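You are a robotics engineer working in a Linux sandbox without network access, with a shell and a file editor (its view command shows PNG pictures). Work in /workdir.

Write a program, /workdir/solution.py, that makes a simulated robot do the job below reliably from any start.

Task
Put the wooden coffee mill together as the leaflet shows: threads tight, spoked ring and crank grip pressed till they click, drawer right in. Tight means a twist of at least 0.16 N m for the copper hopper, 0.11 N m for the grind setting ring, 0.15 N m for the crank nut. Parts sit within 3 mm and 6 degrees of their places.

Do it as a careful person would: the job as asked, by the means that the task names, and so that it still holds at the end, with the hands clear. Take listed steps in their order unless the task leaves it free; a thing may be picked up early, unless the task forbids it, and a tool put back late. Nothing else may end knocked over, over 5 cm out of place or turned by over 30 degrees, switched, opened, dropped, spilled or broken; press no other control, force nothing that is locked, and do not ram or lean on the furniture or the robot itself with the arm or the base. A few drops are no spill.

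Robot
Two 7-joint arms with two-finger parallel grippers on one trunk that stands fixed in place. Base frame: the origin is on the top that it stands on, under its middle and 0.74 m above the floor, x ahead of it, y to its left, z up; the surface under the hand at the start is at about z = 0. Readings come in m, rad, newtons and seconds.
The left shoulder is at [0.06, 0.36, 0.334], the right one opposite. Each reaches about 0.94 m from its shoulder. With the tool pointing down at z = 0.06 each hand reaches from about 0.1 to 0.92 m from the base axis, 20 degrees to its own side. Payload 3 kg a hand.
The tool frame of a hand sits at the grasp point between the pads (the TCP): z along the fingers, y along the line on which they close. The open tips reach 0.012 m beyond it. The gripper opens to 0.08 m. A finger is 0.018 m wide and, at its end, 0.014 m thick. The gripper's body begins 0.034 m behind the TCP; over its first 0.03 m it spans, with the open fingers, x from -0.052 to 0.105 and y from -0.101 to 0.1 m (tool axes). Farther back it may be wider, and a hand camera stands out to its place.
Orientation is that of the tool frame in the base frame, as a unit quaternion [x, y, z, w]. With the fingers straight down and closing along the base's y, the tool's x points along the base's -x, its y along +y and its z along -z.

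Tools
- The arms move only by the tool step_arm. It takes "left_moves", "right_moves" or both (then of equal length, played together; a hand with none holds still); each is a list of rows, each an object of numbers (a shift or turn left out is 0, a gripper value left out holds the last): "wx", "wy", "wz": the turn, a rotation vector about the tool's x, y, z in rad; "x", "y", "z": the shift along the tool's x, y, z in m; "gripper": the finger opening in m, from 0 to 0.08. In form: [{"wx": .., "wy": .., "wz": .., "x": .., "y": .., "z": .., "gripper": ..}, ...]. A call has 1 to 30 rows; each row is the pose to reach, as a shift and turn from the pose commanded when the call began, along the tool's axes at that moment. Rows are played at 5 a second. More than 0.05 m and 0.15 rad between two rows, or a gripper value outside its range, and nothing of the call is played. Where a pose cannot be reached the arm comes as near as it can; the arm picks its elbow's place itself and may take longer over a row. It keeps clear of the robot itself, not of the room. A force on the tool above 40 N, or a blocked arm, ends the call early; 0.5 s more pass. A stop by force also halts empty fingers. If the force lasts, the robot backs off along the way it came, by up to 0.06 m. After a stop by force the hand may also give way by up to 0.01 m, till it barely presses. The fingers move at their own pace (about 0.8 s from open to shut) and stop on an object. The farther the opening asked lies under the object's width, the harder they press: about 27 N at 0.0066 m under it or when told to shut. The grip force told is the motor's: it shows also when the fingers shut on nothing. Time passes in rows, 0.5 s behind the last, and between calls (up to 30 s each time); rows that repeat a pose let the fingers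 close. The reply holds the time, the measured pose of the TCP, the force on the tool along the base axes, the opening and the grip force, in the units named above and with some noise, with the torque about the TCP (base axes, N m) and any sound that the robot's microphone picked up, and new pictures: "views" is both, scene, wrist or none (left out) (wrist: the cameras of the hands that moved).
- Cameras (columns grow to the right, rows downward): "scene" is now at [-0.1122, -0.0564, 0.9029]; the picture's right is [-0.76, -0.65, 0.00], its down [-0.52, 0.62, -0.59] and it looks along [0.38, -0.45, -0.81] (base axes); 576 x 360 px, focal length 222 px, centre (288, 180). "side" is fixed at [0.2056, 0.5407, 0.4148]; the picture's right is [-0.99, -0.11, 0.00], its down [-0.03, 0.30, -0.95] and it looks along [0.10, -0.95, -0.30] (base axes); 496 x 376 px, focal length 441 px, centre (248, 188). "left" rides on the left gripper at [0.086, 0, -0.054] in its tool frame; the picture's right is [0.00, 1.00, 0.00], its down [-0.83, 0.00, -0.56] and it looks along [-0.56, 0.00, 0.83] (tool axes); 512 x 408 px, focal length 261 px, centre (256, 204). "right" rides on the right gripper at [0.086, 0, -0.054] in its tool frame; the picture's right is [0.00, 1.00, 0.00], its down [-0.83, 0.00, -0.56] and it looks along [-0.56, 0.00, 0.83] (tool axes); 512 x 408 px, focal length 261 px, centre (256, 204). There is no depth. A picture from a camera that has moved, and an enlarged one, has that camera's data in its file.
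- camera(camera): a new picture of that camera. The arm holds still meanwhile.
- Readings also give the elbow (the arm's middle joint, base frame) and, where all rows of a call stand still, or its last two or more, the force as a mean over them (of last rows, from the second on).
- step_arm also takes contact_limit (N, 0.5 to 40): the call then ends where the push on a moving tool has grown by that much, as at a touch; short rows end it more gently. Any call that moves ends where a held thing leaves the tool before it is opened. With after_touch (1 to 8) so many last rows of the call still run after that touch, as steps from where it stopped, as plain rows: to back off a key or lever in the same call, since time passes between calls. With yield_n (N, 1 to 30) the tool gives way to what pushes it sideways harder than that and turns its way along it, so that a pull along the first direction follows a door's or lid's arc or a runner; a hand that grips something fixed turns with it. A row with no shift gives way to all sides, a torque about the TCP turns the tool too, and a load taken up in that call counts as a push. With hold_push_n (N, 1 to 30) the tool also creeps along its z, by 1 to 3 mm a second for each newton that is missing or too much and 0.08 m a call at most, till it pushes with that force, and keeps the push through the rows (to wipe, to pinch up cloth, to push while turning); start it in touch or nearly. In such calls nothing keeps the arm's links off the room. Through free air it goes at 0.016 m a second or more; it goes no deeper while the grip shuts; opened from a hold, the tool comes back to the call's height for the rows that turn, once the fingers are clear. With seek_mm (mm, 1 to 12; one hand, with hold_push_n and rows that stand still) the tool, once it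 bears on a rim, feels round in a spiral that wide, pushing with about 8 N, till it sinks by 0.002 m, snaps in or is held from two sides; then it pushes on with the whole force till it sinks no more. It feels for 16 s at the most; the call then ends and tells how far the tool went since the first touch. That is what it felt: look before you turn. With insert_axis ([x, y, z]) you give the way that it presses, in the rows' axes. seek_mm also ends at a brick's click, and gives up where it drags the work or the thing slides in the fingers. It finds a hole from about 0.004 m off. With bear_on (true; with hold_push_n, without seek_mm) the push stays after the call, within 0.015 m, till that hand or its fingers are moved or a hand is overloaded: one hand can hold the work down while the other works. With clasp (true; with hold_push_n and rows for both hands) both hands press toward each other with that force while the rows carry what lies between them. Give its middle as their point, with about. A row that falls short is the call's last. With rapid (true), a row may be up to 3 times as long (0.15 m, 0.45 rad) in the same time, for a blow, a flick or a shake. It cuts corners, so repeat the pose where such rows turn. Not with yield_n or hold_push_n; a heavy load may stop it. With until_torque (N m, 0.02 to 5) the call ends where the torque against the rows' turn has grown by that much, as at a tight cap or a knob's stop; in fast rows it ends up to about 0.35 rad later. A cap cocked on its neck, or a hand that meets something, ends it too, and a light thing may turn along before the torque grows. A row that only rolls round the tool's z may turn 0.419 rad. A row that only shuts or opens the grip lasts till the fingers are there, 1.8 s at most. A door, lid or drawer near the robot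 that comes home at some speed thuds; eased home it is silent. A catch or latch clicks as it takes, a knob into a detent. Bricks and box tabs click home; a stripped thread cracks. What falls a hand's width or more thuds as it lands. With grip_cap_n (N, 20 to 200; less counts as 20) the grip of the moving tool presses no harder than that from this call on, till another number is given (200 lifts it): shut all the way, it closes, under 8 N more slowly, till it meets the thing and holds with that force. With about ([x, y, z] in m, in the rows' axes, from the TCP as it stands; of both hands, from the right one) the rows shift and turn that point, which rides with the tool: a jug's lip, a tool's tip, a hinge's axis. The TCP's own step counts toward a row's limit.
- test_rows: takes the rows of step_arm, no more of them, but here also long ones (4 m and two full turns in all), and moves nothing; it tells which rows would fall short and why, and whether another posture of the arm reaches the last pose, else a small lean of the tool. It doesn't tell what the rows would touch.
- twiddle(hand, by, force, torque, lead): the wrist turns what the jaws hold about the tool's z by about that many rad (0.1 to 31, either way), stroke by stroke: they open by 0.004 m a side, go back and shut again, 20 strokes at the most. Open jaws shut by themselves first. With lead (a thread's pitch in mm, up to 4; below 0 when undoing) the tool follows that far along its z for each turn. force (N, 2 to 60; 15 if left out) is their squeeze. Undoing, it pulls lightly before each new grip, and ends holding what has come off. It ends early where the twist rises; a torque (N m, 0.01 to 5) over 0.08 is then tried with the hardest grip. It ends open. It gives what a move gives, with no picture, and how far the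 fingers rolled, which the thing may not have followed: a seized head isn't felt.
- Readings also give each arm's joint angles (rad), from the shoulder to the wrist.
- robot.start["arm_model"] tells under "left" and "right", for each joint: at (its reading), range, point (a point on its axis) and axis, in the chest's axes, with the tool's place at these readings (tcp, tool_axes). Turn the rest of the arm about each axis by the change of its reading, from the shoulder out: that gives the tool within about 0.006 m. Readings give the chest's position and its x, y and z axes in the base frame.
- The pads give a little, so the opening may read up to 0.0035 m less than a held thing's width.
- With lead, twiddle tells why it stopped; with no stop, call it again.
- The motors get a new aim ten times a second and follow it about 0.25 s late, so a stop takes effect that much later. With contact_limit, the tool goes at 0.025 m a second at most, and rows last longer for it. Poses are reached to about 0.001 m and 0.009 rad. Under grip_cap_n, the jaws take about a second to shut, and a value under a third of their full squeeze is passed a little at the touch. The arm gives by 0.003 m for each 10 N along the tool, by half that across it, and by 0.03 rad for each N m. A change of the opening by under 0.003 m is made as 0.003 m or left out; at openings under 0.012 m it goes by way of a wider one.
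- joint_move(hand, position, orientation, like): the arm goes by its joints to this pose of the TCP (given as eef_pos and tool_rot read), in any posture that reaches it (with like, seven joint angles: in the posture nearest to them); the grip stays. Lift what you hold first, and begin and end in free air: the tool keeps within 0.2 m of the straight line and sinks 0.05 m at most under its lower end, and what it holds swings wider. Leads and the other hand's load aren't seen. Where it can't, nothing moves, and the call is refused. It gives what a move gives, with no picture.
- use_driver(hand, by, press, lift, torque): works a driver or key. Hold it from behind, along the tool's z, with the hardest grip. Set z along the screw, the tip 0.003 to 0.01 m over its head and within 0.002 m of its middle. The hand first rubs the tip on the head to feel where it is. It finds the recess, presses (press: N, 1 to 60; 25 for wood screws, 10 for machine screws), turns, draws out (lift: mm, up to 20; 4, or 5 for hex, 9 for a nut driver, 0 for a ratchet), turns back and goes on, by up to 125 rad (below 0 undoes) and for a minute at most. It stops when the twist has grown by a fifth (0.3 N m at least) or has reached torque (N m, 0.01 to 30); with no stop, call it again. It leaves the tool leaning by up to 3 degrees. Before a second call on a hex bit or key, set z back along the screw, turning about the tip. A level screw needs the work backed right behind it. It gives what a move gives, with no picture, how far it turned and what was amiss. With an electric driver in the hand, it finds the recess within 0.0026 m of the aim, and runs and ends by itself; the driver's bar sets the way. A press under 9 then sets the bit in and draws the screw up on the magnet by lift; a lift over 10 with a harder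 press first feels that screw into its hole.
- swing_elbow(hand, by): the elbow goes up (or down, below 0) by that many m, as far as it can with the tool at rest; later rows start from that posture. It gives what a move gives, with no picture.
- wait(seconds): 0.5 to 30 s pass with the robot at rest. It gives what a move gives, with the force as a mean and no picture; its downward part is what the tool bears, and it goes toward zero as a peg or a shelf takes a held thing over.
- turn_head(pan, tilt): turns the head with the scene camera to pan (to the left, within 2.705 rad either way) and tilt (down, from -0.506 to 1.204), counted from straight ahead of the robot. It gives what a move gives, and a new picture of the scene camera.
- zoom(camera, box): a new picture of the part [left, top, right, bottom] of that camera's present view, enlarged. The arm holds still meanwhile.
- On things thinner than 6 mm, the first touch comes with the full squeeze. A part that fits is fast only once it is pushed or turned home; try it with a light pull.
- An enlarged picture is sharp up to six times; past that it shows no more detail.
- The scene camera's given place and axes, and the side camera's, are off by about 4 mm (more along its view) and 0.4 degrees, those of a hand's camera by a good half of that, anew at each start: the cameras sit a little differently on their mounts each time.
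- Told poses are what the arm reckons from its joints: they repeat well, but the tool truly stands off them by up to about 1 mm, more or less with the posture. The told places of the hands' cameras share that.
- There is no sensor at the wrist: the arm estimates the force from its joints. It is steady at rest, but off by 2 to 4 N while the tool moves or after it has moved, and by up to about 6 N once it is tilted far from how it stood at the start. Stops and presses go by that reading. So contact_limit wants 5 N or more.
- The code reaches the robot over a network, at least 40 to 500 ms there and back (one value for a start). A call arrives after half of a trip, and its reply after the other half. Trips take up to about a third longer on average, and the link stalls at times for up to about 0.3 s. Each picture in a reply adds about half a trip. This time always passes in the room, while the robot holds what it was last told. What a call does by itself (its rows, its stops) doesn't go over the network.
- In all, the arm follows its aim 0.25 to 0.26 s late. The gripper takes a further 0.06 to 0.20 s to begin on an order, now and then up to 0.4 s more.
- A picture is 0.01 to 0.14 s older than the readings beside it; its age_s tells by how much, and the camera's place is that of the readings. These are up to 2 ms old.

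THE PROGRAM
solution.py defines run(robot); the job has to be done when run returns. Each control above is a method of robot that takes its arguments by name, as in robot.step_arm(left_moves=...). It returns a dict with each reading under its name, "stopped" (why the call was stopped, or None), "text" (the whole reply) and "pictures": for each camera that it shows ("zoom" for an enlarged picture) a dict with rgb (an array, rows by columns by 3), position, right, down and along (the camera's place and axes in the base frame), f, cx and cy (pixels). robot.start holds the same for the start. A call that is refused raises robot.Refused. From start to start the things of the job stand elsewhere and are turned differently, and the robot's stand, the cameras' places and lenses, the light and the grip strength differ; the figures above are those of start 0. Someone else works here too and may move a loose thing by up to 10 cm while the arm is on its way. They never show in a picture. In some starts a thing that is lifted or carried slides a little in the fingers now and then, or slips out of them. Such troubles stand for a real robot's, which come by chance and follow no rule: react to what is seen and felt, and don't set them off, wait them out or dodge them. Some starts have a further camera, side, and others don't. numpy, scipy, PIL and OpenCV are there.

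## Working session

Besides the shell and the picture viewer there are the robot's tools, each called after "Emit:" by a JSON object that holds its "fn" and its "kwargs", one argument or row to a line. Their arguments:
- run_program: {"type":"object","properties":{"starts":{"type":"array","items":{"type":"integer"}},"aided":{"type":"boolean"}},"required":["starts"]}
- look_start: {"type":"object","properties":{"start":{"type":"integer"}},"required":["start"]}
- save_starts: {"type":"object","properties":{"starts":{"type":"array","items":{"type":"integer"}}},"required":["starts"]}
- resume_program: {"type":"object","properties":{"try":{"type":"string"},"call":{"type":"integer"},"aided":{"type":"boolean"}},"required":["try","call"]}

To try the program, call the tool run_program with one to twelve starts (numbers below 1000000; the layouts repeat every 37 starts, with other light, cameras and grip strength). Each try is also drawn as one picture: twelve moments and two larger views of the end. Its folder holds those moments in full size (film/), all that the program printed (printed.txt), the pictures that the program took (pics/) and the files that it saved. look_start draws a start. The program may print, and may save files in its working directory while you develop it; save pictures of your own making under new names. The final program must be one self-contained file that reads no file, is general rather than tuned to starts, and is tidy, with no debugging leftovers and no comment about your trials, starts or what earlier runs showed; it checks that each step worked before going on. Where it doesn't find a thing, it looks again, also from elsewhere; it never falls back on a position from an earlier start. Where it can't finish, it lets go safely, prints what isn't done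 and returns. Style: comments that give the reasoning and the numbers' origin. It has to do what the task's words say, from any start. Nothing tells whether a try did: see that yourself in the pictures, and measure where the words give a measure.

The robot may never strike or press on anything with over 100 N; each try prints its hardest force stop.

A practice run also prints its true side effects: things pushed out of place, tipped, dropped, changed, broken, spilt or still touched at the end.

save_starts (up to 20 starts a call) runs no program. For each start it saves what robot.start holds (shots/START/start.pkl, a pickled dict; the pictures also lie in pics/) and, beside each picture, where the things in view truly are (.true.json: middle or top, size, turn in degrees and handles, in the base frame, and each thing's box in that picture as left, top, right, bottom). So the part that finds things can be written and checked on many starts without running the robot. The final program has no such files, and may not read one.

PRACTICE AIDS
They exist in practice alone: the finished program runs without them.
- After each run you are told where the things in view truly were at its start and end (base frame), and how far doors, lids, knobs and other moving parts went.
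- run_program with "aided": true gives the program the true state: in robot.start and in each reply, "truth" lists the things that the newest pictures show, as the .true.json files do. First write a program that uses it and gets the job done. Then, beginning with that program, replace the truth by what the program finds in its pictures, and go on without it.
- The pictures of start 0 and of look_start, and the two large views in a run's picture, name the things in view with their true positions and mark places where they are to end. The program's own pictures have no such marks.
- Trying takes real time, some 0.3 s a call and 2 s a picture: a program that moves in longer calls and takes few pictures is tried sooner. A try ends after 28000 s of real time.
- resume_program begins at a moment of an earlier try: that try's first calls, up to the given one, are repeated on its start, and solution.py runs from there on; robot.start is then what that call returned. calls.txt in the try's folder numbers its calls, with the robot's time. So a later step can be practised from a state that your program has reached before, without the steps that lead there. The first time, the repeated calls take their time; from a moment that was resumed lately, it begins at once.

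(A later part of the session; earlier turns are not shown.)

```bash
cd /workdir; cat > stats2.py <<'E'
import json,numpy as np
short={'wooden coffee mill':'mill','grounds drawer':'drw','ring burr':'burr','burr shaft':'shaft','bronze bush':'bush','crank spacer':'spc','mill crank':'crank','copper hopper':'hop','spoked bearing ring':'spk','grind setting ring':'set','crank nut':'nut','crank grip':'grip','shaft holder':'hold','leaflet':'leaf'}
D={}
for s in range(37):
    th=json.load(open(f'shots/{s}/pics/000_scene.true.json'))['things']
    for t in th:
        n=short.get(t['name'],t['name'])
        if n=='leaf' and t['centre'][1]>0.1: n='leaf2'
        D.setdefault(n,{})[s]=t
for n,d in D.items():
    c=np.array([t['centre'] for t in d.values()])
    print(n,len(d),'x',c[:,0].min(),c[:,0].max(),'y',c[:,1].min(),c[:,1].max(),'z',sorted(set(c[:,2].tolist())),'size',set(tuple(t['size']) for t in d.values()))
    print('   tilt',[t['tilt'] for t in d.values()])
    print('   yaw',[int(t['yaw']) for t in d.values()])
for s in range(37):
    m=D['mill'][s]; 
    print(s,m['centre'][:2],m['yaw'],'leaf',D['leaf'][s]['centre'][:2],D['leaf'][s]['yaw'],'shaft',D['shaft'][s]['centre'][:2],D['shaft'][s]['yaw'],'drw',D['drw'][s]['centre'][:2],D['drw'][s]['yaw'])
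E
python3 stats2.py
```

```text
mill 37 x 0.355 0.443 y -0.422 -0.1 z [0.04] size {(0.13, 0.13, 0.08)}
   tilt [0, 0, 0, 0, 0, 0, 0, 0, 0, 0, 0, 0, 0, 0, 0, 0, 0, 0, 0, 0, 0, 0, 0, 0, 0, 0, 0, 0, 0, 0, 0, 0, 0, 0, 0, 0, 0]
   yaw [-98, -89, -94, -91, -92, -81, -90, -100, -86, -94, -90, -91, -93, -87, -84, -84, -93, -92, -88, -90, -5, -88, -176, -95, -89, -81, -20, -90, -92, -70, 1, -90, -90, -89, -90, -79, 173]
drw 37 x 0.096 0.359 y -0.573 -0.149 z [0.022] size {(0.088, 0.114, 0.044)}
   tilt [0, 0, 0, 0, 0, 0, 0, 0, 0, 0, 0, 0, 0, 0, 0, 0, 0, 0, 0, 0, 0, 0, 0, 0, 0, 0, 0, 0, 0, 0, 0, 0, 0, 0, 0, 0, 0]
   yaw [-62, 155, 137, 168, 118, -70, 150, -40, 53, -63, 127, -151, 60, 110, -17, 135, 116, -125, -108, -81, -15, 132, 46, 101, 71, -115, -7, 43, -100, -121, -157, 70, 161, -53, -175, -126, 29]
burr 37 x 0.079 0.532 y -0.629 0.093 z [0.01] size {(0.042, 0.042, 0.02)}
   tilt [0, 0, 0, 0, 0, 0, 0, 0, 0, 0, 0, 0, 0, 0, 0, 0, 0, 0, 0, 0, 0, 0, 0, 0, 0, 0, 0, 0, 0, 0, 0, 0, 0, 0, 0, 0, 0]
   yaw [-7, 79, 57, -41, -165, 66, -28, -132, -18, -6, 23, 20, -98, 165, 46, 156, -17, -149, 171, -110, 104, 23, -87, 129, -43, -62, -166, 167, 140, -103, 148, -20, -54, 35, -140, 96, -17]
shaft 37 x 0.355 0.474 y -0.546 -0.232 z [0.066] size {(0.028, 0.028, 0.125)}
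   tilt [0, 0, 0, 0, 0, 0, 0, 0, 0, 0, 0, 0, 0, 0, 0, 0, 0, 0, 0, 0, 0, 0, 0, 0, 0, 0, 0, 0, 0, 0, 0, 0, 0, 0, 0, 0, 0]
   yaw [-88, -81, -99, -89, -129, -81, -100, -90, -95, -82, -90, -73, -99, -118, -112, -87, -107, -103, -74, -88, -98, -93, -101, -103, -99, -93, -93, -89, -89, -96, -65, -88, -93, -97, -91, -98, -115]
bush 36 x 0.181 0.514 y -0.607 -0.095 z [0.009, 0.012] size {(0.02, 0.019, 0.023)}
   tilt [80, 0, 0, 0, 0, 0, 0, 0, 0, 0, 79, 0, 0, 0, 0, 79, 0, 0, 0, 0, 0, 0, 0, 0, 0, 0, 0, 0, 0, 0, 0, 0, 0, 0, 0, 0]
   yaw [92, -23, 82, -160, -45, 2, 180, 106, 20, -176, -109, 164, 120, -121, -55, -107, 97, 167, 107, 177, 47, 144, -176, -137, 38, -94, -65, 88, -78, -15, -57, 66, 177, -114, -98, 176]
spc 37 x 0.104 0.584 y -0.505 0.167 z [0.004] size {(0.02, 0.019, 0.009)}
   tilt [0, 0, 0, 0, 0, 0, 0, 0, 0, 0, 0, 0, 0, 0, 0, 0, 0, 0, 0, 0, 0, 0, 0, 0, 0, 0, 0, 0, 0, 0, 0, 0, 0, 0, 0, 0, 0]
   yaw [-151, -128, 109, -138, 131, 86, 9, -176, -58, 94, 99, 178, 102, -154, 6, 111, -108, -84, 35, 96, 179, -179, -87, 78, 89, 101, 1, -163, -22, 48, -16, 61, 108, -39, 21, -11, -99]
crank 37 x 0.079 0.305 y -0.301 0.083 z [0.012] size {(0.09, 0.018, 0.023)}
   tilt [0, 0, 0, 0, 0, 0, 0, 0, 0, 0, 0, 0, 0, 0, 0, 0, 0, 0, 0, 0, 0, 0, 0, 0, 0, 0, 0, 0, 0, 0, 0, 0, 0, 0, 0, 0, 0]
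   yaw [-168, 67, 139, 62, 179, 121, -31, -71, 163, 155, -160, 116, 140, 69, 21, 27, 96, 39, -132, -78, -26, -33, -148, -180, -14, -147, 155, 97, 30, 34, 104, -95, 63, -74, 17, -176, -4]
hop 37 x 0.081 0.48 y -0.392 0.111 z [0.028] size {(0.059, 0.059, 0.055)}
   tilt [0, 0, 0, 0, 0, 0, 0, 0, 0, 0, 0, 0, 0, 0, 0, 0, 0, 0, 0, 0, 0, 0, 0, 0, 0, 0, 0, 0, 0, 0, 0, 0, 0, 0, 0, 0, 0]
   yaw [-86, 11, -101, 55, -170, -96, 36, -45, 89, 59, -100, -148, -108, 118, -62, 63, -159, 91, -57, 143, -40, -88, 168, -101, 104, -111, 107, -50, 7, 73, -169, 89, 177, 176, 12, -94, -14]
spk 37 x 0.336 0.552 y -0.169 0.154 z [0.01] size {(0.059, 0.059, 0.02)}
   tilt [0, 0, 0, 0, 0, 0, 0, 0, 0, 0, 0, 0, 0, 0, 0, 0, 0, 0, 0, 0, 0, 0, 0, 0, 0, 0, 0, 0, 0, 0, 0, 0, 0, 0, 0, 0, 0]
   yaw [-140, -7, 58, -141, -58, 22, 178, -81, -80, 34, 57, 140, -108, -174, 35, 29, 101, -68, 43, 149, 128, -65, 95, -145, -90, -60, -168, -60, -6, 11, -124, 101, -107, -127, -81, 94, -79]
set 37 x 0.248 0.466 y -0.295 0.06 z [0.01] size {(0.04, 0.038, 0.02)}
   tilt [0, 0, 0, 0, 0, 0, 0, 0, 0, 0, 0, 0, 0, 0, 0, 0, 0, 0, 0, 0, 0, 0, 0, 0, 0, 0, 0, 0, 0, 0, 0, 0, 0, 0, 0, 0, 0]
   yaw [-88, 7, -37, -91, 168, 102, -28, 98, 77, -7, -38, -87, -88, -147, 37, 9, 65, -104, -99, -78, -109, -80, -159, -89, 113, -68, -50, 167, -58, -94, -67, -101, -84, -85, -104, 80, -92]
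nut 36 x 0.082 0.584 y -0.55 0.159 z [0.009] size {(0.025, 0.024, 0.018)}
   tilt [0, 0, 0, 0, 0, 0, 0, 0, 0, 0, 0, 0, 0, 0, 0, 0, 0, 0, 0, 0, 0, 0, 0, 0, 0, 0, 0, 0, 0, 0, 0, 0, 0, 0, 0, 0]
   yaw [166, -137, -110, 109, 124, -44, -1, -17, 110, 59, 127, 81, -1, 68, 141, -120, -125, 162, 44, -65, -129, 176, 57, -77, -134, -110, -10, -135, -53, -46, -26, -20, -46, -47, 55, -131]
grip 37 x 0.092 0.404 y -0.188 0.164 z [0.014] size {(0.029, 0.029, 0.037)}
   tilt [84, 84, 84, 84, 84, 84, 84, 84, 84, 84, 84, 84, 83, 84, 84, 83, 84, 84, 84, 84, 84, 84, 83, 83, 84, 84, 83, 83, 84, 84, 84, 84, 84, 84, 84, 84, 84]
   yaw [-129, 40, 8, -128, 117, 118, -104, 137, 117, -139, 129, -63, 42, 85, -9, -30, 73, -43, 111, 135, -81, -6, -124, 79, -67, -30, -67, 19, 60, 96, 79, 20, 158, 63, -85, 1, 78]
hold 36 x 0.353 0.471 y -0.58 -0.267 z [0.014] size {(0.13, 0.056, 0.028)}
   tilt [0, 0, 0, 0, 0, 0, 0, 0, 0, 0, 0, 0, 0, 0, 0, 0, 0, 0, 0, 0, 0, 0, 0, 0, 0, 0, 0, 0, 0, 0, 0, 0, 0, 0, 0, 0]
   yaw [-88, -81, -99, -89, -129, -81, -100, -90, -95, -82, -90, -73, -99, -112, -87, -107, -103, -74, -88, -98, -93, -101, -103, -99, -93, -93, -89, -89, -96, -65, -88, -93, -97, -91, -98, -115]
leaf 36 x 0.564 0.627 y -0.42 -0.048 z [0.133] size {(0.42, 0.193, 0.265)}
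   tilt [0, 0, 0, 0, 0, 0, 0, 0, 0, 0, 0, 0, 0, 0, 0, 0, 0, 0, 0, 0, 0, 0, 0, 0, 0, 0, 0, 0, 0, 0, 0, 0, 0, 0, 0, 0]
   yaw [-90, -85, -89, -89, -92, -90, -90, -90, -90, -90, -87, -89, -91, -92, -90, -90, -90, -90, -90, -90, -90, -90, -90, -92, -92, -94, -89, -90, -90, -88, -87, -90, -91, -90, -92, -92]
mesh filter 36 x 0.39 0.44 y -0.05 0.25 z [0.032] size {(0.091, 0.091, 0.064)}
   tilt [0, 0, 0, 0, 0, 0, 0, 0, 0, 0, 0, 0, 0, 0, 0, 0, 0, 0, 0, 0, 0, 0, 0, 0, 0, 0, 0, 0, 0, 0, 0, 0, 0, 0, 0, 0]
   yaw [-90, -90, -90, -90, -90, -90, -90, -90, -90, -90, -90, -90, -90, -90, -90, -90, -90, -90, -90, -90, -90, -90, -90, -90, -90, -90, -90, -90, -90, -90, -90, -90, -90, -90, -90, -90]
teal dripper 18 x 0.31 0.31 y -0.061 0.239 z [0.033] size {(0.092, 0.092, 0.067)}
   tilt [0, 0, 0, 0, 0, 0, 0, 0, 0, 0, 0, 0, 0, 0, 0, 0, 0, 0]
   yaw [-90, -90, -90, -90, -90, -90, -90, -90, -90, -90, -90, -90, -90, -90, -90, -90, -90, -90]
leaf2 12 x 0.574 0.624 y 0.135 0.435 z [0.133] size {(0.42, 0.193, 0.265)}
   tilt [0, 0, 0, 0, 0, 0, 0, 0, 0, 0, 0, 0]
   yaw [-90, -90, -90, -90, -90, -90, -90, -90, -90, -90, -90, -90]
walnut post 4 x 0.475 0.475 y 0.13 0.43 z [0.074] size {(0.016, 0.016, 0.132)}
   tilt [0, 0, 0, 0]
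   yaw [-90, -90, -90, -90]
0 [0.427, -0.314] -98.0 leaf [0.614, -0.315] -90.0 shaft [0.438, -0.449] -88.0 drw [0.175, -0.478] -62.0
1 [0.411, -0.108] -89.0 leaf [0.61, -0.173] -85.0 shaft [0.42, -0.283] -81.0 drw [0.213, -0.389] 155.0
2 [0.427, -0.321] -94.0 leaf [0.622, -0.29] -89.0 shaft [0.394, -0.45] -99.0 drw [0.208, -0.535] 137.0
3 [0.423, -0.133] -91.0 leaf [0.614, -0.078] -89.0 shaft [0.431, -0.3] -89.0 drw [0.288, -0.41] 168.0
4 [0.415, -0.118] -92.0 leaf [0.616, -0.134] -92.0 shaft [0.425, -0.281] -129.0 drw [0.246, -0.389] 118.0
5 [0.43, -0.422] -81.0 leaf [0.624, -0.42] -90.0 shaft [0.365, -0.546] -81.0 drw [0.197, -0.573] -70.0
6 [0.41, -0.17] -90.0 leaf [0.622, -0.179] -90.0 shaft [0.425, -0.319] -100.0 drw [0.264, -0.414] 150.0
7 [0.377, -0.12] -100.0 leaf [0.624, -0.12] -90.0 shaft [0.431, -0.287] -90.0 drw [0.252, -0.293] -40.0
8 [0.419, -0.117] -86.0 leaf [0.624, -0.12] -90.0 shaft [0.457, -0.237] -95.0 drw [0.246, -0.372] 53.0
9 [0.42, -0.13] -94.0 leaf [0.618, -0.156] -90.0 shaft [0.445, -0.338] -82.0 drw [0.29, -0.451] -63.0
10 [0.41, -0.17] -90.0 leaf [0.599, -0.178] -87.0 shaft [0.444, -0.319] -90.0 drw [0.244, -0.393] 127.0
11 [0.429, -0.322] -91.0 leaf [0.621, -0.336] -89.0 shaft [0.36, -0.481] -73.0 drw [0.195, -0.543] -151.0
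12 [0.428, -0.217] -93.0 leaf [0.623, -0.213] -91.0 shaft [0.446, -0.35] -99.0 drw [0.243, -0.405] 60.0Traceback (most recent call last):
  File "/workdir/stats2.py", line 17, in <module>
    print(s,m['centre'][:2],m['yaw'],'leaf',D['leaf'][s]['centre'][:2],D['leaf'][s]['yaw'],'shaft',D['shaft'][s]['centre'][:2],D['shaft'][s]['yaw'],'drw',D['drw'][s]['centre'][:2],D['drw'][s]['yaw'])
                                            ~~~~~~~~~^^^
KeyError: 13
```

```bash
mkdir -p /workdir/dev && cd /workdir && cat > solution.py <<'E'
import numpy as np
from scipy.spatial.transform import Rotation as Rot
from PIL import Image

def run(robot):
    s=robot.start
    print(s.keys())
    def down(yaw,pitch=0):
        return Rot.from_euler('z',yaw)*Rot.from_euler('y',-pitch)*Rot.from_quat([0,1,0,0])
    r=robot.joint_move(hand='left',position=[0.45,0.35,0.4],orientation=[0,1,0,0])
    print(r['text'])
    r=robot.joint_move(hand='right',position=[0.3,-0.6,0.4],orientation=[0,1,0,0])
    print(r['text'])
    r=robot.turn_head(pan=-0.3,tilt=0.9)
    print(r['text'])
    p=r['pictures']['scene']
    def proj(p,X):
        d=np.array(X)-p['position']
        return p['cx']+p['f']*d@p['right']/(d@p['along']),p['cy']+p['f']*d@p['down']/(d@p['along'])
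    u,v=proj(p,[0.6,-0.173,0.133])
    r=robot.zoom(camera='scene',box=[int(u-80),int(v-60),int(u+80),int(v+60)])
    print(r['text'], {k:(v if k!='rgb' else v.shape) for k,v in r['pictures']['zoom'].items()})
    R=down(0,0.35)
    r=robot.joint_move(hand='right',position=[0.42,-0.173,0.28],orientation=R.as_quat().tolist())
    print(r['text'])
    r=robot.camera(camera='right')
    print(r['text'])
    p=r['pictures']['right']
    for i in range(3):
        for j in range(3):
            r=robot.zoom(camera='right',box=[int(20+i*150),int(j*125),int(20+i*150+172),int(j*125+137)])
    print(r['text'], {k:(v if k!='rgb' else v.shape) for k,v in r['pictures']['zoom'].items()})
E
```

```text
(no output)
```

Emit:
{"fn": "run_program", "kwargs": {
  "starts": [1],
  "aided": true
}}

```text
start 1: the program ran to its end; ended at 18 s after 15 calls; force stops 1, the hardest at 40 N; side effects: none; picture: runs/004_start1/film.png
truly, at the start (base frame, m): wooden coffee mill middle [0.411, -0.108, 0.04], turned -89.0 degrees; grounds drawer middle [0.213, -0.389, 0.022], turned 155.0 degrees; ring burr middle [0.165, 0.09, 0.01], turned 79.0 degrees; burr shaft middle [0.42, -0.283, 0.066], turned -81.0 degrees; bronze bush middle [0.311, -0.271, 0.012], turned -23.0 degrees; crank spacer middle [0.358, 0.145, 0.004], turned -128.0 degrees; mill crank middle [0.253, -0.072, 0.012], turned 67.0 degrees; copper hopper middle [0.267, -0.172, 0.028], turned 11.0 degrees; spoked bearing ring middle [0.552, 0.115, 0.01], turned -7.0 degrees; grind setting ring middle [0.389, 0.06, 0.01], turned 7.0 degrees; crank nut middle [0.399, -0.006, 0.009], turned -137.0 degrees; crank grip middle [0.301, 0.032, 0.014], turned 40.0 degrees; shaft holder middle [0.425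, -0.318, 0.014], turned -81.0 degrees; leaflet middle [0.61, -0.173, 0.133], turned -85.0 degrees; mesh filter middle [0.44, 0.25, 0.032], turned -90.0 degrees; leaflet middle [0.624, 0.435, 0.133], turned -90.0 degrees
truly, at the end (base frame, m): wooden coffee mill middle [0.411, -0.108, 0.04], turned -89.0 degrees; grounds drawer middle [0.213, -0.389, 0.022], turned 155.0 degrees; ring burr middle [0.165, 0.09, 0.01], turned 79.0 degrees; burr shaft middle [0.42, -0.283, 0.066], turned -81.0 degrees; bronze bush middle [0.311, -0.271, 0.012], turned -23.0 degrees; crank spacer middle [0.358, 0.145, 0.004], turned -128.0 degrees; mill crank middle [0.253, -0.072, 0.012], turned 67.0 degrees; copper hopper middle [0.267, -0.172, 0.028], turned 11.0 degrees; spoked bearing ring middle [0.552, 0.115, 0.01], turned -7.0 degrees; grind setting ring middle [0.389, 0.06, 0.01], turned 7.0 degrees; crank nut middle [0.399, -0.006, 0.009], turned -137.0 degrees; crank grip middle [0.301, 0.032, 0.014], turned 40.0 degrees; leaflet middle [0.61, -0.173, 0.133], turned -85.0 degrees; shaft holder middle [0.425, -0.318, 0.014], turned -81.0 degrees; walnut post middle [0.475, 0.43, 0.074], turned -90.0 degrees; walnut post middle [0.475, 0.49, 0.074], turned -90.0 degrees
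0003, -0.0001], [0.0003, 1.0, 0.0], [0.0001, 0.0, 1.0]]
head pan, tilt: [-0.433, 1.145]
stops so far: 1, the hardest at 40 N
stopped (right hand): the force on the tool passed its limit at 40 N (the readings are from after the stop); the commanded pose is now the measured one
t: 6.1
left_eef_pos: [0.4499, 0.3504, 0.3997]
left_tool_rot: [0.002, 1.0, 0.001, -0.001]
left_wrist_force: [0.6, 0.2, 1.2]
left_wrist_torque: [-0.07, 0.08, 0.05]
left_width: 0.0799
left_finger_force: 0.0
left_joint angles: [0.005, -0.529, 0.017, 2.417, 0.007, 1.255, 0.016]
left_elbow: [-0.0279, 0.3587, 0.648]
right_eef_pos: [0.4254, -0.4411, 0.3415]
right_tool_rot: [-0.012, 1.0, 0.001, 0.007]
right_wrist_force: [1.2, 5.9, -2.4]
right_wrist_torque: [-0.19, 0.09, -0.01]
right_width: 0.0799
right_finger_force: 0.1
right_joint angles: [-0.091, -0.56, -0.119, 2.592, -0.066, 1.093, -0.187]
right_elbow: [-0.039, -0.361, 0.6449]
chest position: [0.0001, -0.0001, 0.3341]
chest axes: [[1.0, 0.0, 0.0], [0.0, 1.0, 0.0], [0.0, 0.0, 1.0]]
head pan, tilt: [-0.3, 0.899]
stops so far: 1, the hardest at 40 N
3.00 times; it has an f, cx and cy of its own {'position': array([-0.087 , -0.0226,  0.9061]), 'right': array([-0.2959, -0.9552,  0.    ]), 'down': array([-0.7477,  0.2316, -0.6224]), 'along': array([ 0.5945, -0.1842, -0.7827]), 'f': 840.3, 'cx': 339.0, 'cy': 237.0, 'age_s': 0.035, 'rgb': (360, 576, 3)}
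t: 9.3
left_eef_pos: [0.4498, 0.3504, 0.3996]
left_tool_rot: [0.002, 1.0, 0.001, -0.001]
left_wrist_force: [0.7, 0.2, 1.1]
left_wrist_torque: [-0.08, 0.08, 0.04]
left_width: 0.0799
left_finger_force: 0.0
left_joint angles: [0.005, -0.529, 0.017, 2.417, 0.007, 1.255, 0.016]
left_elbow: [-0.0279, 0.3587, 0.648]
right_eef_pos: [0.4201, -0.1733, 0.2795]
right_tool_rot: [0.001, 0.985, 0.0, 0.173]
right_wrist_force: [-0.1, 0.2, 0.4]
right_wrist_torque: [0.0, 0.1, 0.03]
right_width: 0.0799
right_finger_force: 0.0
right_joint angles: [0.091, -0.545, 0.471, 2.813, 0.124, 0.522, 0.442]
right_elbow: [-0.044, -0.3321, 0.6421]
chest position: [0.0001, -0.0001, 0.3341]
chest axes: [[1.0, 0.0, 0.0], [0.0, 1.0, 0.0], [0.0, 0.0, 1.0]]
head pan, tilt: [-0.3, 0.899]
stops so far: 1, the hardest at 40 N
taken
2.98 times; it has an f, cx and cy of its own {'position': array([ 0.321 , -0.1726,  0.3025]), 'right': array([4.0e-04, 1.0e+00, 1.1e-03]), 'down': array([ 0.5874, -0.0011,  0.8093]), 'along': array([ 8.093e-01,  2.000e-04, -5.874e-01]), 'f': 777.7, 'cx': -190.5, 'cy': -136.8, 'age_s': 0.04, 'rgb': (408, 512, 3)}
```

```bash
cd /workdir/runs/004_start1; ls . pics film; cat calls.txt; head -60 printed.txt
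```

```text
.:
calls.txt
film
film.png
pics
printed.txt
solution.py

film:
00_0s.png
01_0s.png
02_6s.png
03_6s.png
04_6s.png
05_12s.png
06_12s.png
07_17s.png
08_17s.png
09_17s.png
10_18s.png
11_18s.png

pics:
000_left.json
000_left.png
000_right.json
000_right.png
000_scene.json
000_scene.png
000_side.json
000_side.png
003_scene.json
003_scene.png
004_zoom.json
004_zoom.png
006_right.json
006_right.png
007_zoom.json
007_zoom.png
008_zoom.json
008_zoom.png
010_zoom.json
010_zoom.png
011_zoom.json
011_zoom.png
012_zoom.json
012_zoom.png
013_zoom.json
013_zoom.png
014_zoom.json
014_zoom.png
015_zoom.json
015_zoom.png
016_zoom.json
016_zoom.png
1 2.6 s joint_move
2 4.3 s joint_move
3 6.1 s turn_head
4 6.8 s zoom
5 9.3 s joint_move
6 9.9 s camera
7 10.7 s zoom
8 11.6 s zoom
9 12.4 s zoom
10 13.2 s zoom
11 14.0 s zoom
12 14.9 s zoom
13 15.7 s zoom
14 16.5 s zoom
15 17.4 s zoom
dict_keys(['stopped', 'text', 't', 'left_eef_pos', 'left_tool_rot', 'left_wrist_force', 'left_wrist_torque', 'left_width', 'left_finger_force', 'left_joint angles', 'left_elbow', 'right_eef_pos', 'right_tool_rot', 'right_wrist_force', 'right_wrist_torque', 'right_width', 'right_finger_force', 'right_joint angles', 'right_elbow', 'chest position', 'chest axes', 'head pan, tilt', 'truth', 'pictures', 'arm_model'])
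t: 2.6
left_eef_pos: [0.4495, 0.3504, 0.3999]
left_tool_rot: [0.002, 1.0, 0.0, 0.0]
left_wrist_force: [-0.1, -2.7, 0.9]
left_wrist_torque: [0.23, 0.08, -0.05]
left_width: 0.0799
left_finger_force: 0.1
left_joint angles: [0.005, -0.531, 0.016, 2.419, 0.009, 1.253, 0.014]
left_elbow: [-0.0288, 0.3589, 0.6479]
right_eef_pos: [0.4508, -0.3151, 0.2787]
right_tool_rot: [0.003, 1.0, 0.003, 0.0]
right_wrist_force: [0.1, 0.1, 0.1]
right_wrist_torque: [0.01, 0.0, 0.0]
right_width: 0.0799
right_finger_force: 0.1
right_joint angles: [0.038, -0.405, 0.073, 2.637, 0.044, 0.908, 0.084]
right_elbow: [0.011, -0.356, 0.6571]
chest position: [0.0, -0.0001, 0.3341]
chest axes: [[1.0, 0.0002, 0.0], [-0.0002, 1.0, 0.0], [0.0, 0.0, 1.0]]
head pan, tilt: [-0.433, 1.145]
t: 4.3
left_eef_pos: [0.4499, 0.3502, 0.3996]
left_tool_rot: [0.002, 1.0, 0.001, -0.001]
left_wrist_force: [0.3, 0.8, 1.1]
left_wrist_torque: [-0.16, 0.03, 0.05]
left_width: 0.0799
left_finger_force: 0.0
left_joint angles: [0.005, -0.529, 0.017, 2.417, 0.007, 1.255, 0.016]
left_elbow: [-0.0279, 0.3587, 0.648]
right_eef_pos: [0.4254, -0.441, 0.3417]
right_tool_rot: [-0.012, 1.0, 0.003, 0.008]
right_wrist_force: [0.4, 4.2, -1.5]
right_wrist_torque: [-0.38, 0.05, -0.1]
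right_width: 0.0799
right_finger_force: 0.0
right_joint angles: [-0.089, -0.56, -0.12, 2.592, -0.063, 1.094, -0.19]
right_elbow: [-0.039, -0.361, 0.6449]
chest position: [0.0, -0.0001, 0.3341]
chest axes: [[1.0, -0.0003, -0.0001], [0.0003, 1.0, 0.0], [0.0001, 0.0, 1.0]]
head pan, tilt: [-0.433, 1.145]
stops so far: 1, the hardest at 40 N
stopped (right hand): the force on the tool passed its limit at 40 N (the readings are from after the stop); the commanded pose is now the measured one
t: 6.1
left_eef_pos: [0.4499, 0.3504, 0.3997]
left_tool_rot: [0.002, 1.0, 0.001, -0.001]
left_wrist_force: [0.6, 0.2, 1.2]
left_wrist_torque: [-0.07, 0.08, 0.05]
left_width: 0.0799
left_finger_force: 0.0
left_joint angles: [0.005, -0.529, 0.017, 2.417, 0.007, 1.255, 0.016]
left_elbow: [-0.0279, 0.3587, 0.648]
right_eef_pos: [0.4254, -0.4411, 0.3415]
right_tool_rot: [-0.012, 1.0, 0.001, 0.007]
right_wrist_force: [1.2, 5.9, -2.4]
right_wrist_torque: [-0.19, 0.09, -0.01]
right_width: 0.0799
right_finger_force: 0.1
right_joint angles: [-0.091, -0.56, -0.119, 2.592, -0.066, 1.093, -0.187]
right_elbow: [-0.039, -0.361, 0.6449]
```

View /workdir/runs/004_start1/film.png

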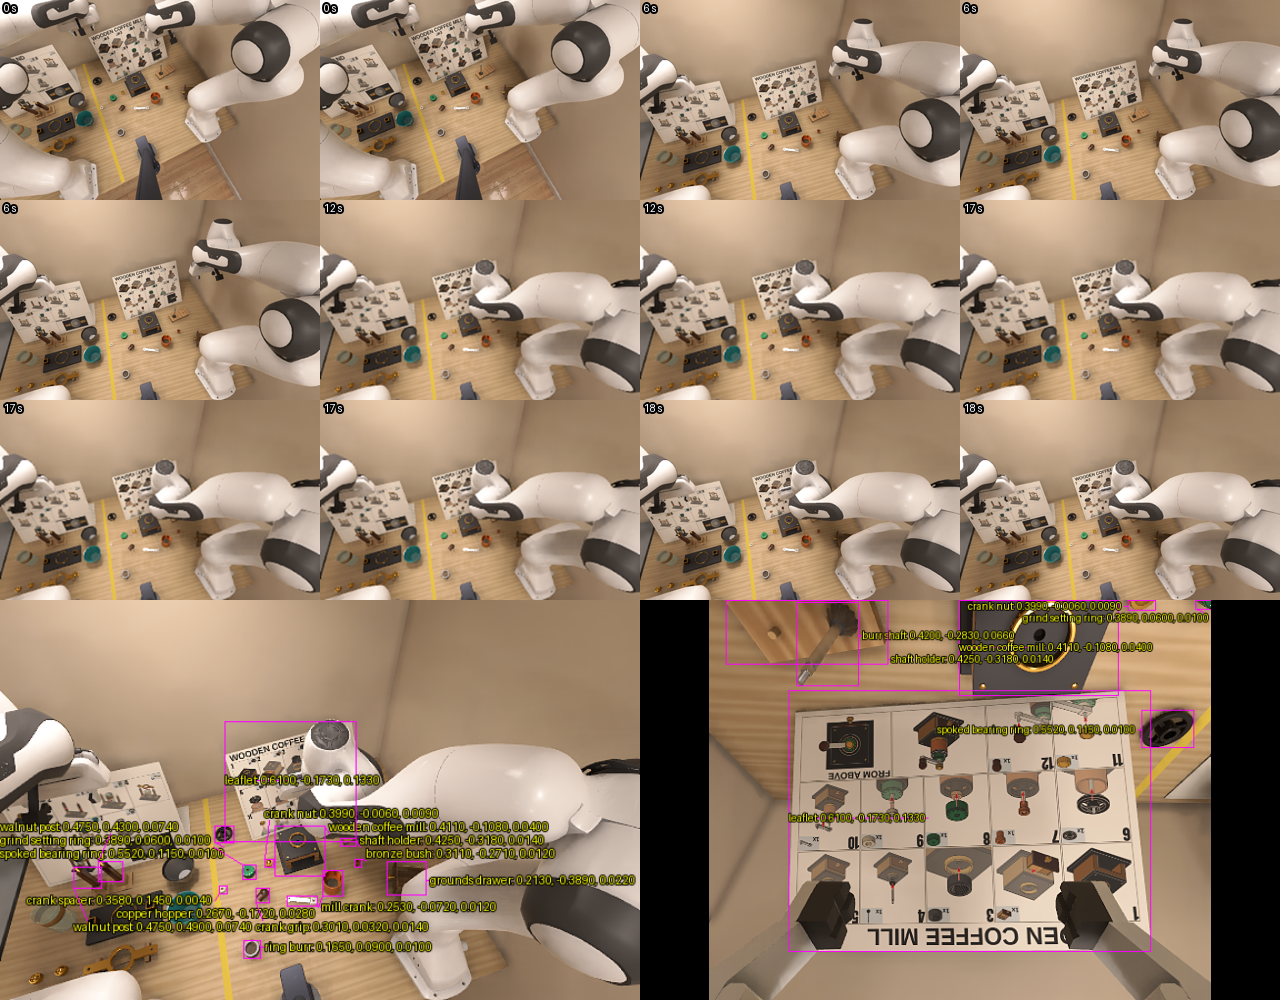

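```bash
cd /workdir/runs/004_start1/pics; python3 -c "
from PIL import Image
import json,glob
fs=sorted(glob.glob('0*_zoom.png'))[1:]
W=Image.new('RGB',(1560,1230))
for f in fs:
    j=json.load(open(f[:-3]+'json')); print(f,j['cx'],j['cy'],j['f'])
    s=j['f']/261.3
    W.paste(Image.open(f),(int(256*s-j['cx']),int(204*s-j['cy'])))
W=W.rotate(180).crop((180,130,1360,1030)); W.save('/workdir/dev/leaf.png')
"
```

```text
007_zoom.png 702.5 607.3 777.7
008_zoom.png 702.5 235.3 777.7
010_zoom.png 702.5 -136.8 777.7
011_zoom.png 256.0 607.3 777.7
012_zoom.png 256.0 235.3 777.7
013_zoom.png 256.0 -136.8 777.7
014_zoom.png -190.5 607.3 777.7
015_zoom.png -190.5 235.3 777.7
016_zoom.png -190.5 -136.8 777.7
```

View /workdir/dev/leaf.png

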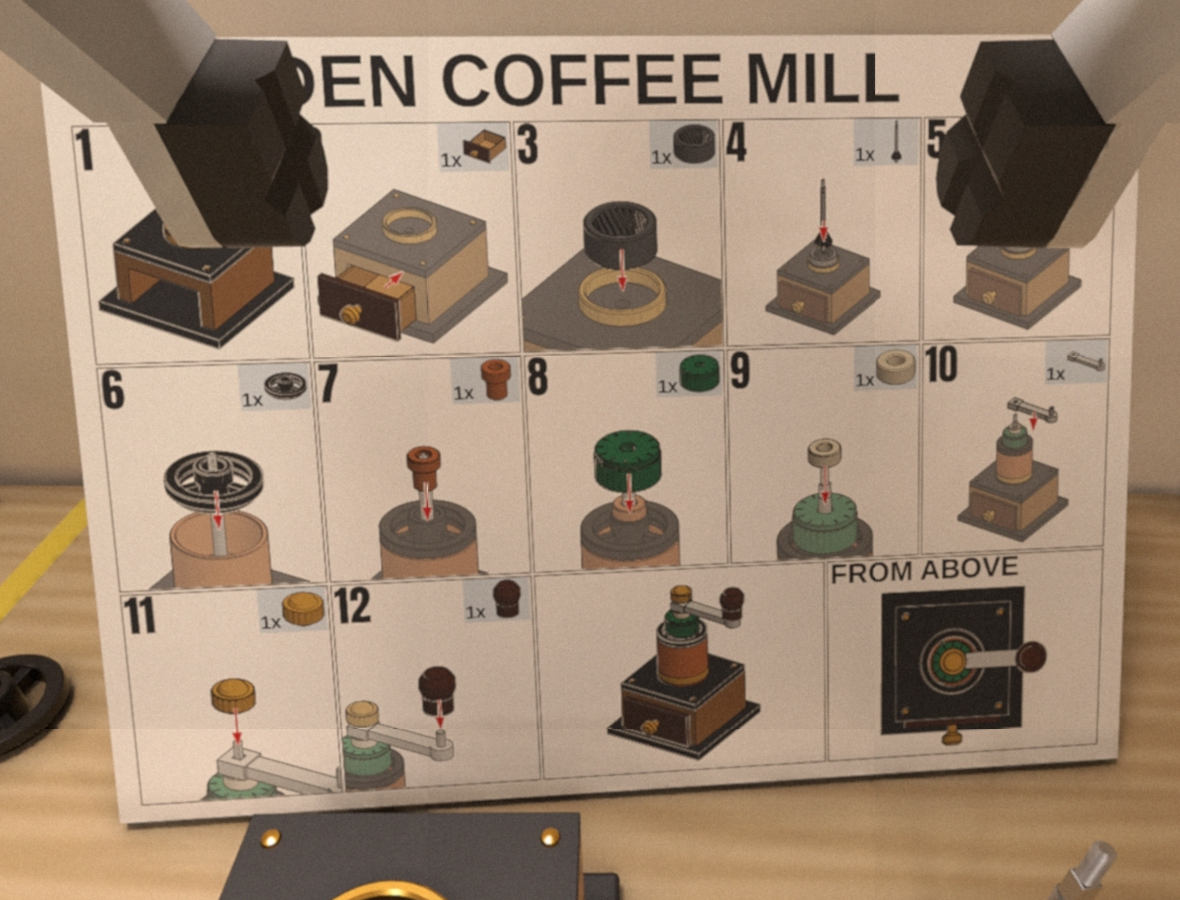

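```bash
cd /workdir; cat > dev/truth.py <<'E'
import json,numpy as np
short={'wooden coffee mill':'mill','grounds drawer':'drawer','ring burr':'burr','burr shaft':'shaft','bronze bush':'bush','crank spacer':'spacer','mill crank':'crank','copper hopper':'hopper','spoked bearing ring':'spoked','grind setting ring':'setting','crank nut':'nut','crank grip':'grip','shaft holder':'holder','leaflet':'leaflet'}
def load(s):
    th=json.load(open(f'/workdir/shots/{s}/pics/000_scene.true.json'))['things']
    D={}
    for t in th:
        n=short.get(t['name'],t['name'])
        if n=='leaflet' and t['centre'][1]>0.05: n='leaflet2'
        D[n]=t
    return D
E
cat > dev/layouts.py <<'E'
import sys; sys.path.insert(0,'/workdir/dev')
from truth import *
import cv2
S=330
def px(p): return (int((0.3-p[1])*S),int((0.75-p[0])*S))
tiles=[]
col={'mill':(80,80,80),'drawer':(0,90,160),'burr':(0,0,0),'shaft':(255,0,255),'bush':(0,80,255),'spacer':(160,160,160),'crank':(200,120,0),'hopper':(0,130,255),'spoked':(40,40,40),'setting':(0,160,0),'nut':(0,200,220),'grip':(60,0,100),'holder':(100,150,200)}
for s in range(37):
    D=load(s); im=np.full((int(0.8*S),int(1.05*S),3),255,np.uint8)
    for n,t in D.items():
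        c=np.array(t['centre'][:2]); a=np.radians(t['yaw']); R=np.array([[np.cos(a),-np.sin(a)],[np.sin(a),np.cos(a)]]); h=np.array(t['size'][:2])/2
        k=col.get(n,(200,200,100))
        if n in('mill','drawer','crank','holder','leaflet','leaflet2'):
            P=np.array([px(c+R@(h*q)) for q in [(1,1),(1,-1),(-1,-1),(-1,1)]]); cv2.polylines(im,[P],True,k,1)
            if n in('mill','drawer'): cv2.line(im,px(c),px(c+R@[0,-0.09]),(0,0,255),1)
        else: cv2.circle(im,px(c),int(h[0]*S),k,-1)
    for y in(-.36,.36): cv2.circle(im,px((0.06,y)),int(0.07*S),(200,200,200),1)
    cv2.putText(im,str(s),(5,20),0,0.7,(0,0,0),2); cv2.rectangle(im,(0,0),im.shape[1::-1],(0,0,0))
    tiles.append(im)
while len(tiles)%5: tiles.append(tiles[0]*0)
rows=[np.hstack(tiles[i:i+5]) for i in range(0,len(tiles),5)]
cv2.imwrite('/workdir/dev/lay0.png',np.vstack(rows[:4]));cv2.imwrite('/workdir/dev/lay1.png',np.vstack(rows[4:]))
for s in range(37):
    D=load(s); d=D['drawer']['centre']; print(s,'drawer r',round(np.hypot(d[0]-.06,d[1]+.36),3),'left r',round(np.hypot(d[0]-.06,d[1]-.36),3),'mesh y',D.get('mesh filter',{'centre':[0,None]})['centre'][1],'min y',min(t['centre'][1] for t in D.values()), [ (n,round(np.hypot(t['centre'][0]-.06,t['centre'][1]+.36),2)) for n,t in D.items() if np.hypot(t['centre'][0]-.06,t['centre'][1]+.36)<0.27 and n!='drawer'])
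E
python3 dev/layouts.py | sed 's/np.float64//g'
```

```text
0 drawer r 0.165 left r 0.846 mesh y 0.05 min y -0.629 [('spacer', (0.22)), ('crank', (0.19)), ('hopper', (0.21)), ('grip', (0.24))]
1 drawer r 0.156 left r 0.764 mesh y 0.25 min y -0.389 [('bush', (0.27))]
2 drawer r 0.229 left r 0.907 mesh y 0.05 min y -0.535 [('burr', (0.15)), ('crank', (0.19))]
3 drawer r 0.233 left r 0.803 mesh y 0.25 min y -0.41 [('burr', (0.18)), ('bush', (0.24))]
4 drawer r 0.188 left r 0.772 mesh y 0.25 min y -0.389 [('burr', (0.24)), ('nut', (0.21))]
5 drawer r 0.253 left r 0.943 mesh y -0.05 min y -0.607 [('burr', (0.13)), ('spacer', (0.27)), ('crank', (0.17))]
6 drawer r 0.211 left r 0.8 mesh y 0.2 min y -0.425 [('spacer', (0.16)), ('hopper', (0.21))]
7 drawer r 0.203 left r 0.681 mesh y None min y -0.417 [('burr', (0.14)), ('spacer', (0.25))]
8 drawer r 0.186 left r 0.755 mesh y 0.25 min y -0.372 [('burr', (0.26))]
9 drawer r 0.247 left r 0.843 mesh y 0.2 min y -0.451 [('burr', (0.26)), ('hopper', (0.18))]
10 drawer r 0.187 left r 0.775 mesh y 0.2 min y -0.393 [('burr', (0.23)), ('nut', (0.22))]
11 drawer r 0.227 left r 0.913 mesh y 0.05 min y -0.543 [('burr', (0.2)), ('spacer', (0.21)), ('crank', (0.23)), ('setting', (0.27))]
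12 drawer r 0.188 left r 0.787 mesh y 0.15 min y -0.518 [('spacer', (0.24)), ('crank', (0.16))]
13 drawer r 0.214 left r 0.932 mesh y -0.05 min y -0.571 [('burr', (0.27)), ('bush', (0.19)), ('crank', (0.25)), ('hopper', (0.16)), ('nut', (0.11)), ('grip', (0.24))]
14 drawer r 0.183 left r 0.723 mesh y 0.25 min y -0.399 [('hopper', (0.2))]
15 drawer r 0.236 left r 0.817 mesh y 0.25 min y -0.425 [('burr', (0.23))]
16 drawer r 0.235 left r 0.749 mesh y 0.25 min y -0.351 [('burr', (0.26))]
17 drawer r 0.183 left r 0.865 mesh y 0.15 min y -0.496 [('burr', (0.19)), ('crank', (0.27))]
18 drawer r 0.209 left r 0.805 mesh y 0.15 min y -0.419 [('burr', (0.21)), ('hopper', (0.22))]
19 drawer r 0.208 left r 0.625 mesh y 0.25 min y -0.381 []
20 drawer r 0.214 left r 0.868 mesh y 0.15 min y -0.491 [('burr', (0.22)), ('hopper', (0.24))]
21 drawer r 0.166 left r 0.783 mesh y 0.25 min y -0.406 []
22 drawer r 0.212 left r 0.617 mesh y 0.25 min y -0.32 []
23 drawer r 0.224 left r 0.859 mesh y 0.2 min y -0.477 [('burr', (0.26)), ('bush', (0.18)), ('crank', (0.27))]
24 drawer r 0.309 left r 0.853 mesh y 0.25 min y -0.439 [('burr', (0.21)), ('crank', (0.26))]
25 drawer r 0.223 left r 0.818 mesh y 0.25 min y -0.43 [('burr', (0.18)), ('hopper', (0.2))]
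26 drawer r 0.209 left r 0.546 mesh y 0.25 min y -0.333 [('burr', (0.21)), ('bush', (0.24))]
27 drawer r 0.247 left r 0.525 mesh y 0.25 min y -0.321 []
28 drawer r 0.25 left r 0.69 mesh y 0.25 min y -0.417 [('burr', (0.26)), ('bush', (0.25))]
29 drawer r 0.187 left r 0.869 mesh y 0.05 min y -0.505 [('bush', (0.22)), ('crank', (0.21)), ('hopper', (0.17)), ('grip', (0.24))]
30 drawer r 0.161 left r 0.677 mesh y 0.25 min y -0.384 [('burr', (0.25))]
31 drawer r 0.24 left r 0.814 mesh y 0.25 min y -0.42 [('burr', (0.19))]
32 drawer r 0.19 left r 0.788 mesh y 0.15 min y -0.418 [('burr', (0.21)), ('crank', (0.2))]
33 drawer r 0.191 left r 0.593 mesh y 0.15 min y -0.523 [('bush', (0.12)), ('hopper', (0.2))]
34 drawer r 0.165 left r 0.723 mesh y 0.25 min y -0.399 [('crank', (0.26))]
35 drawer r 0.185 left r 0.8 mesh y 0.2 min y -0.442 [('crank', (0.25))]
36 drawer r 0.197 left r 0.783 mesh y 0.25 min y -0.399 [('hopper', (0.18))]
```

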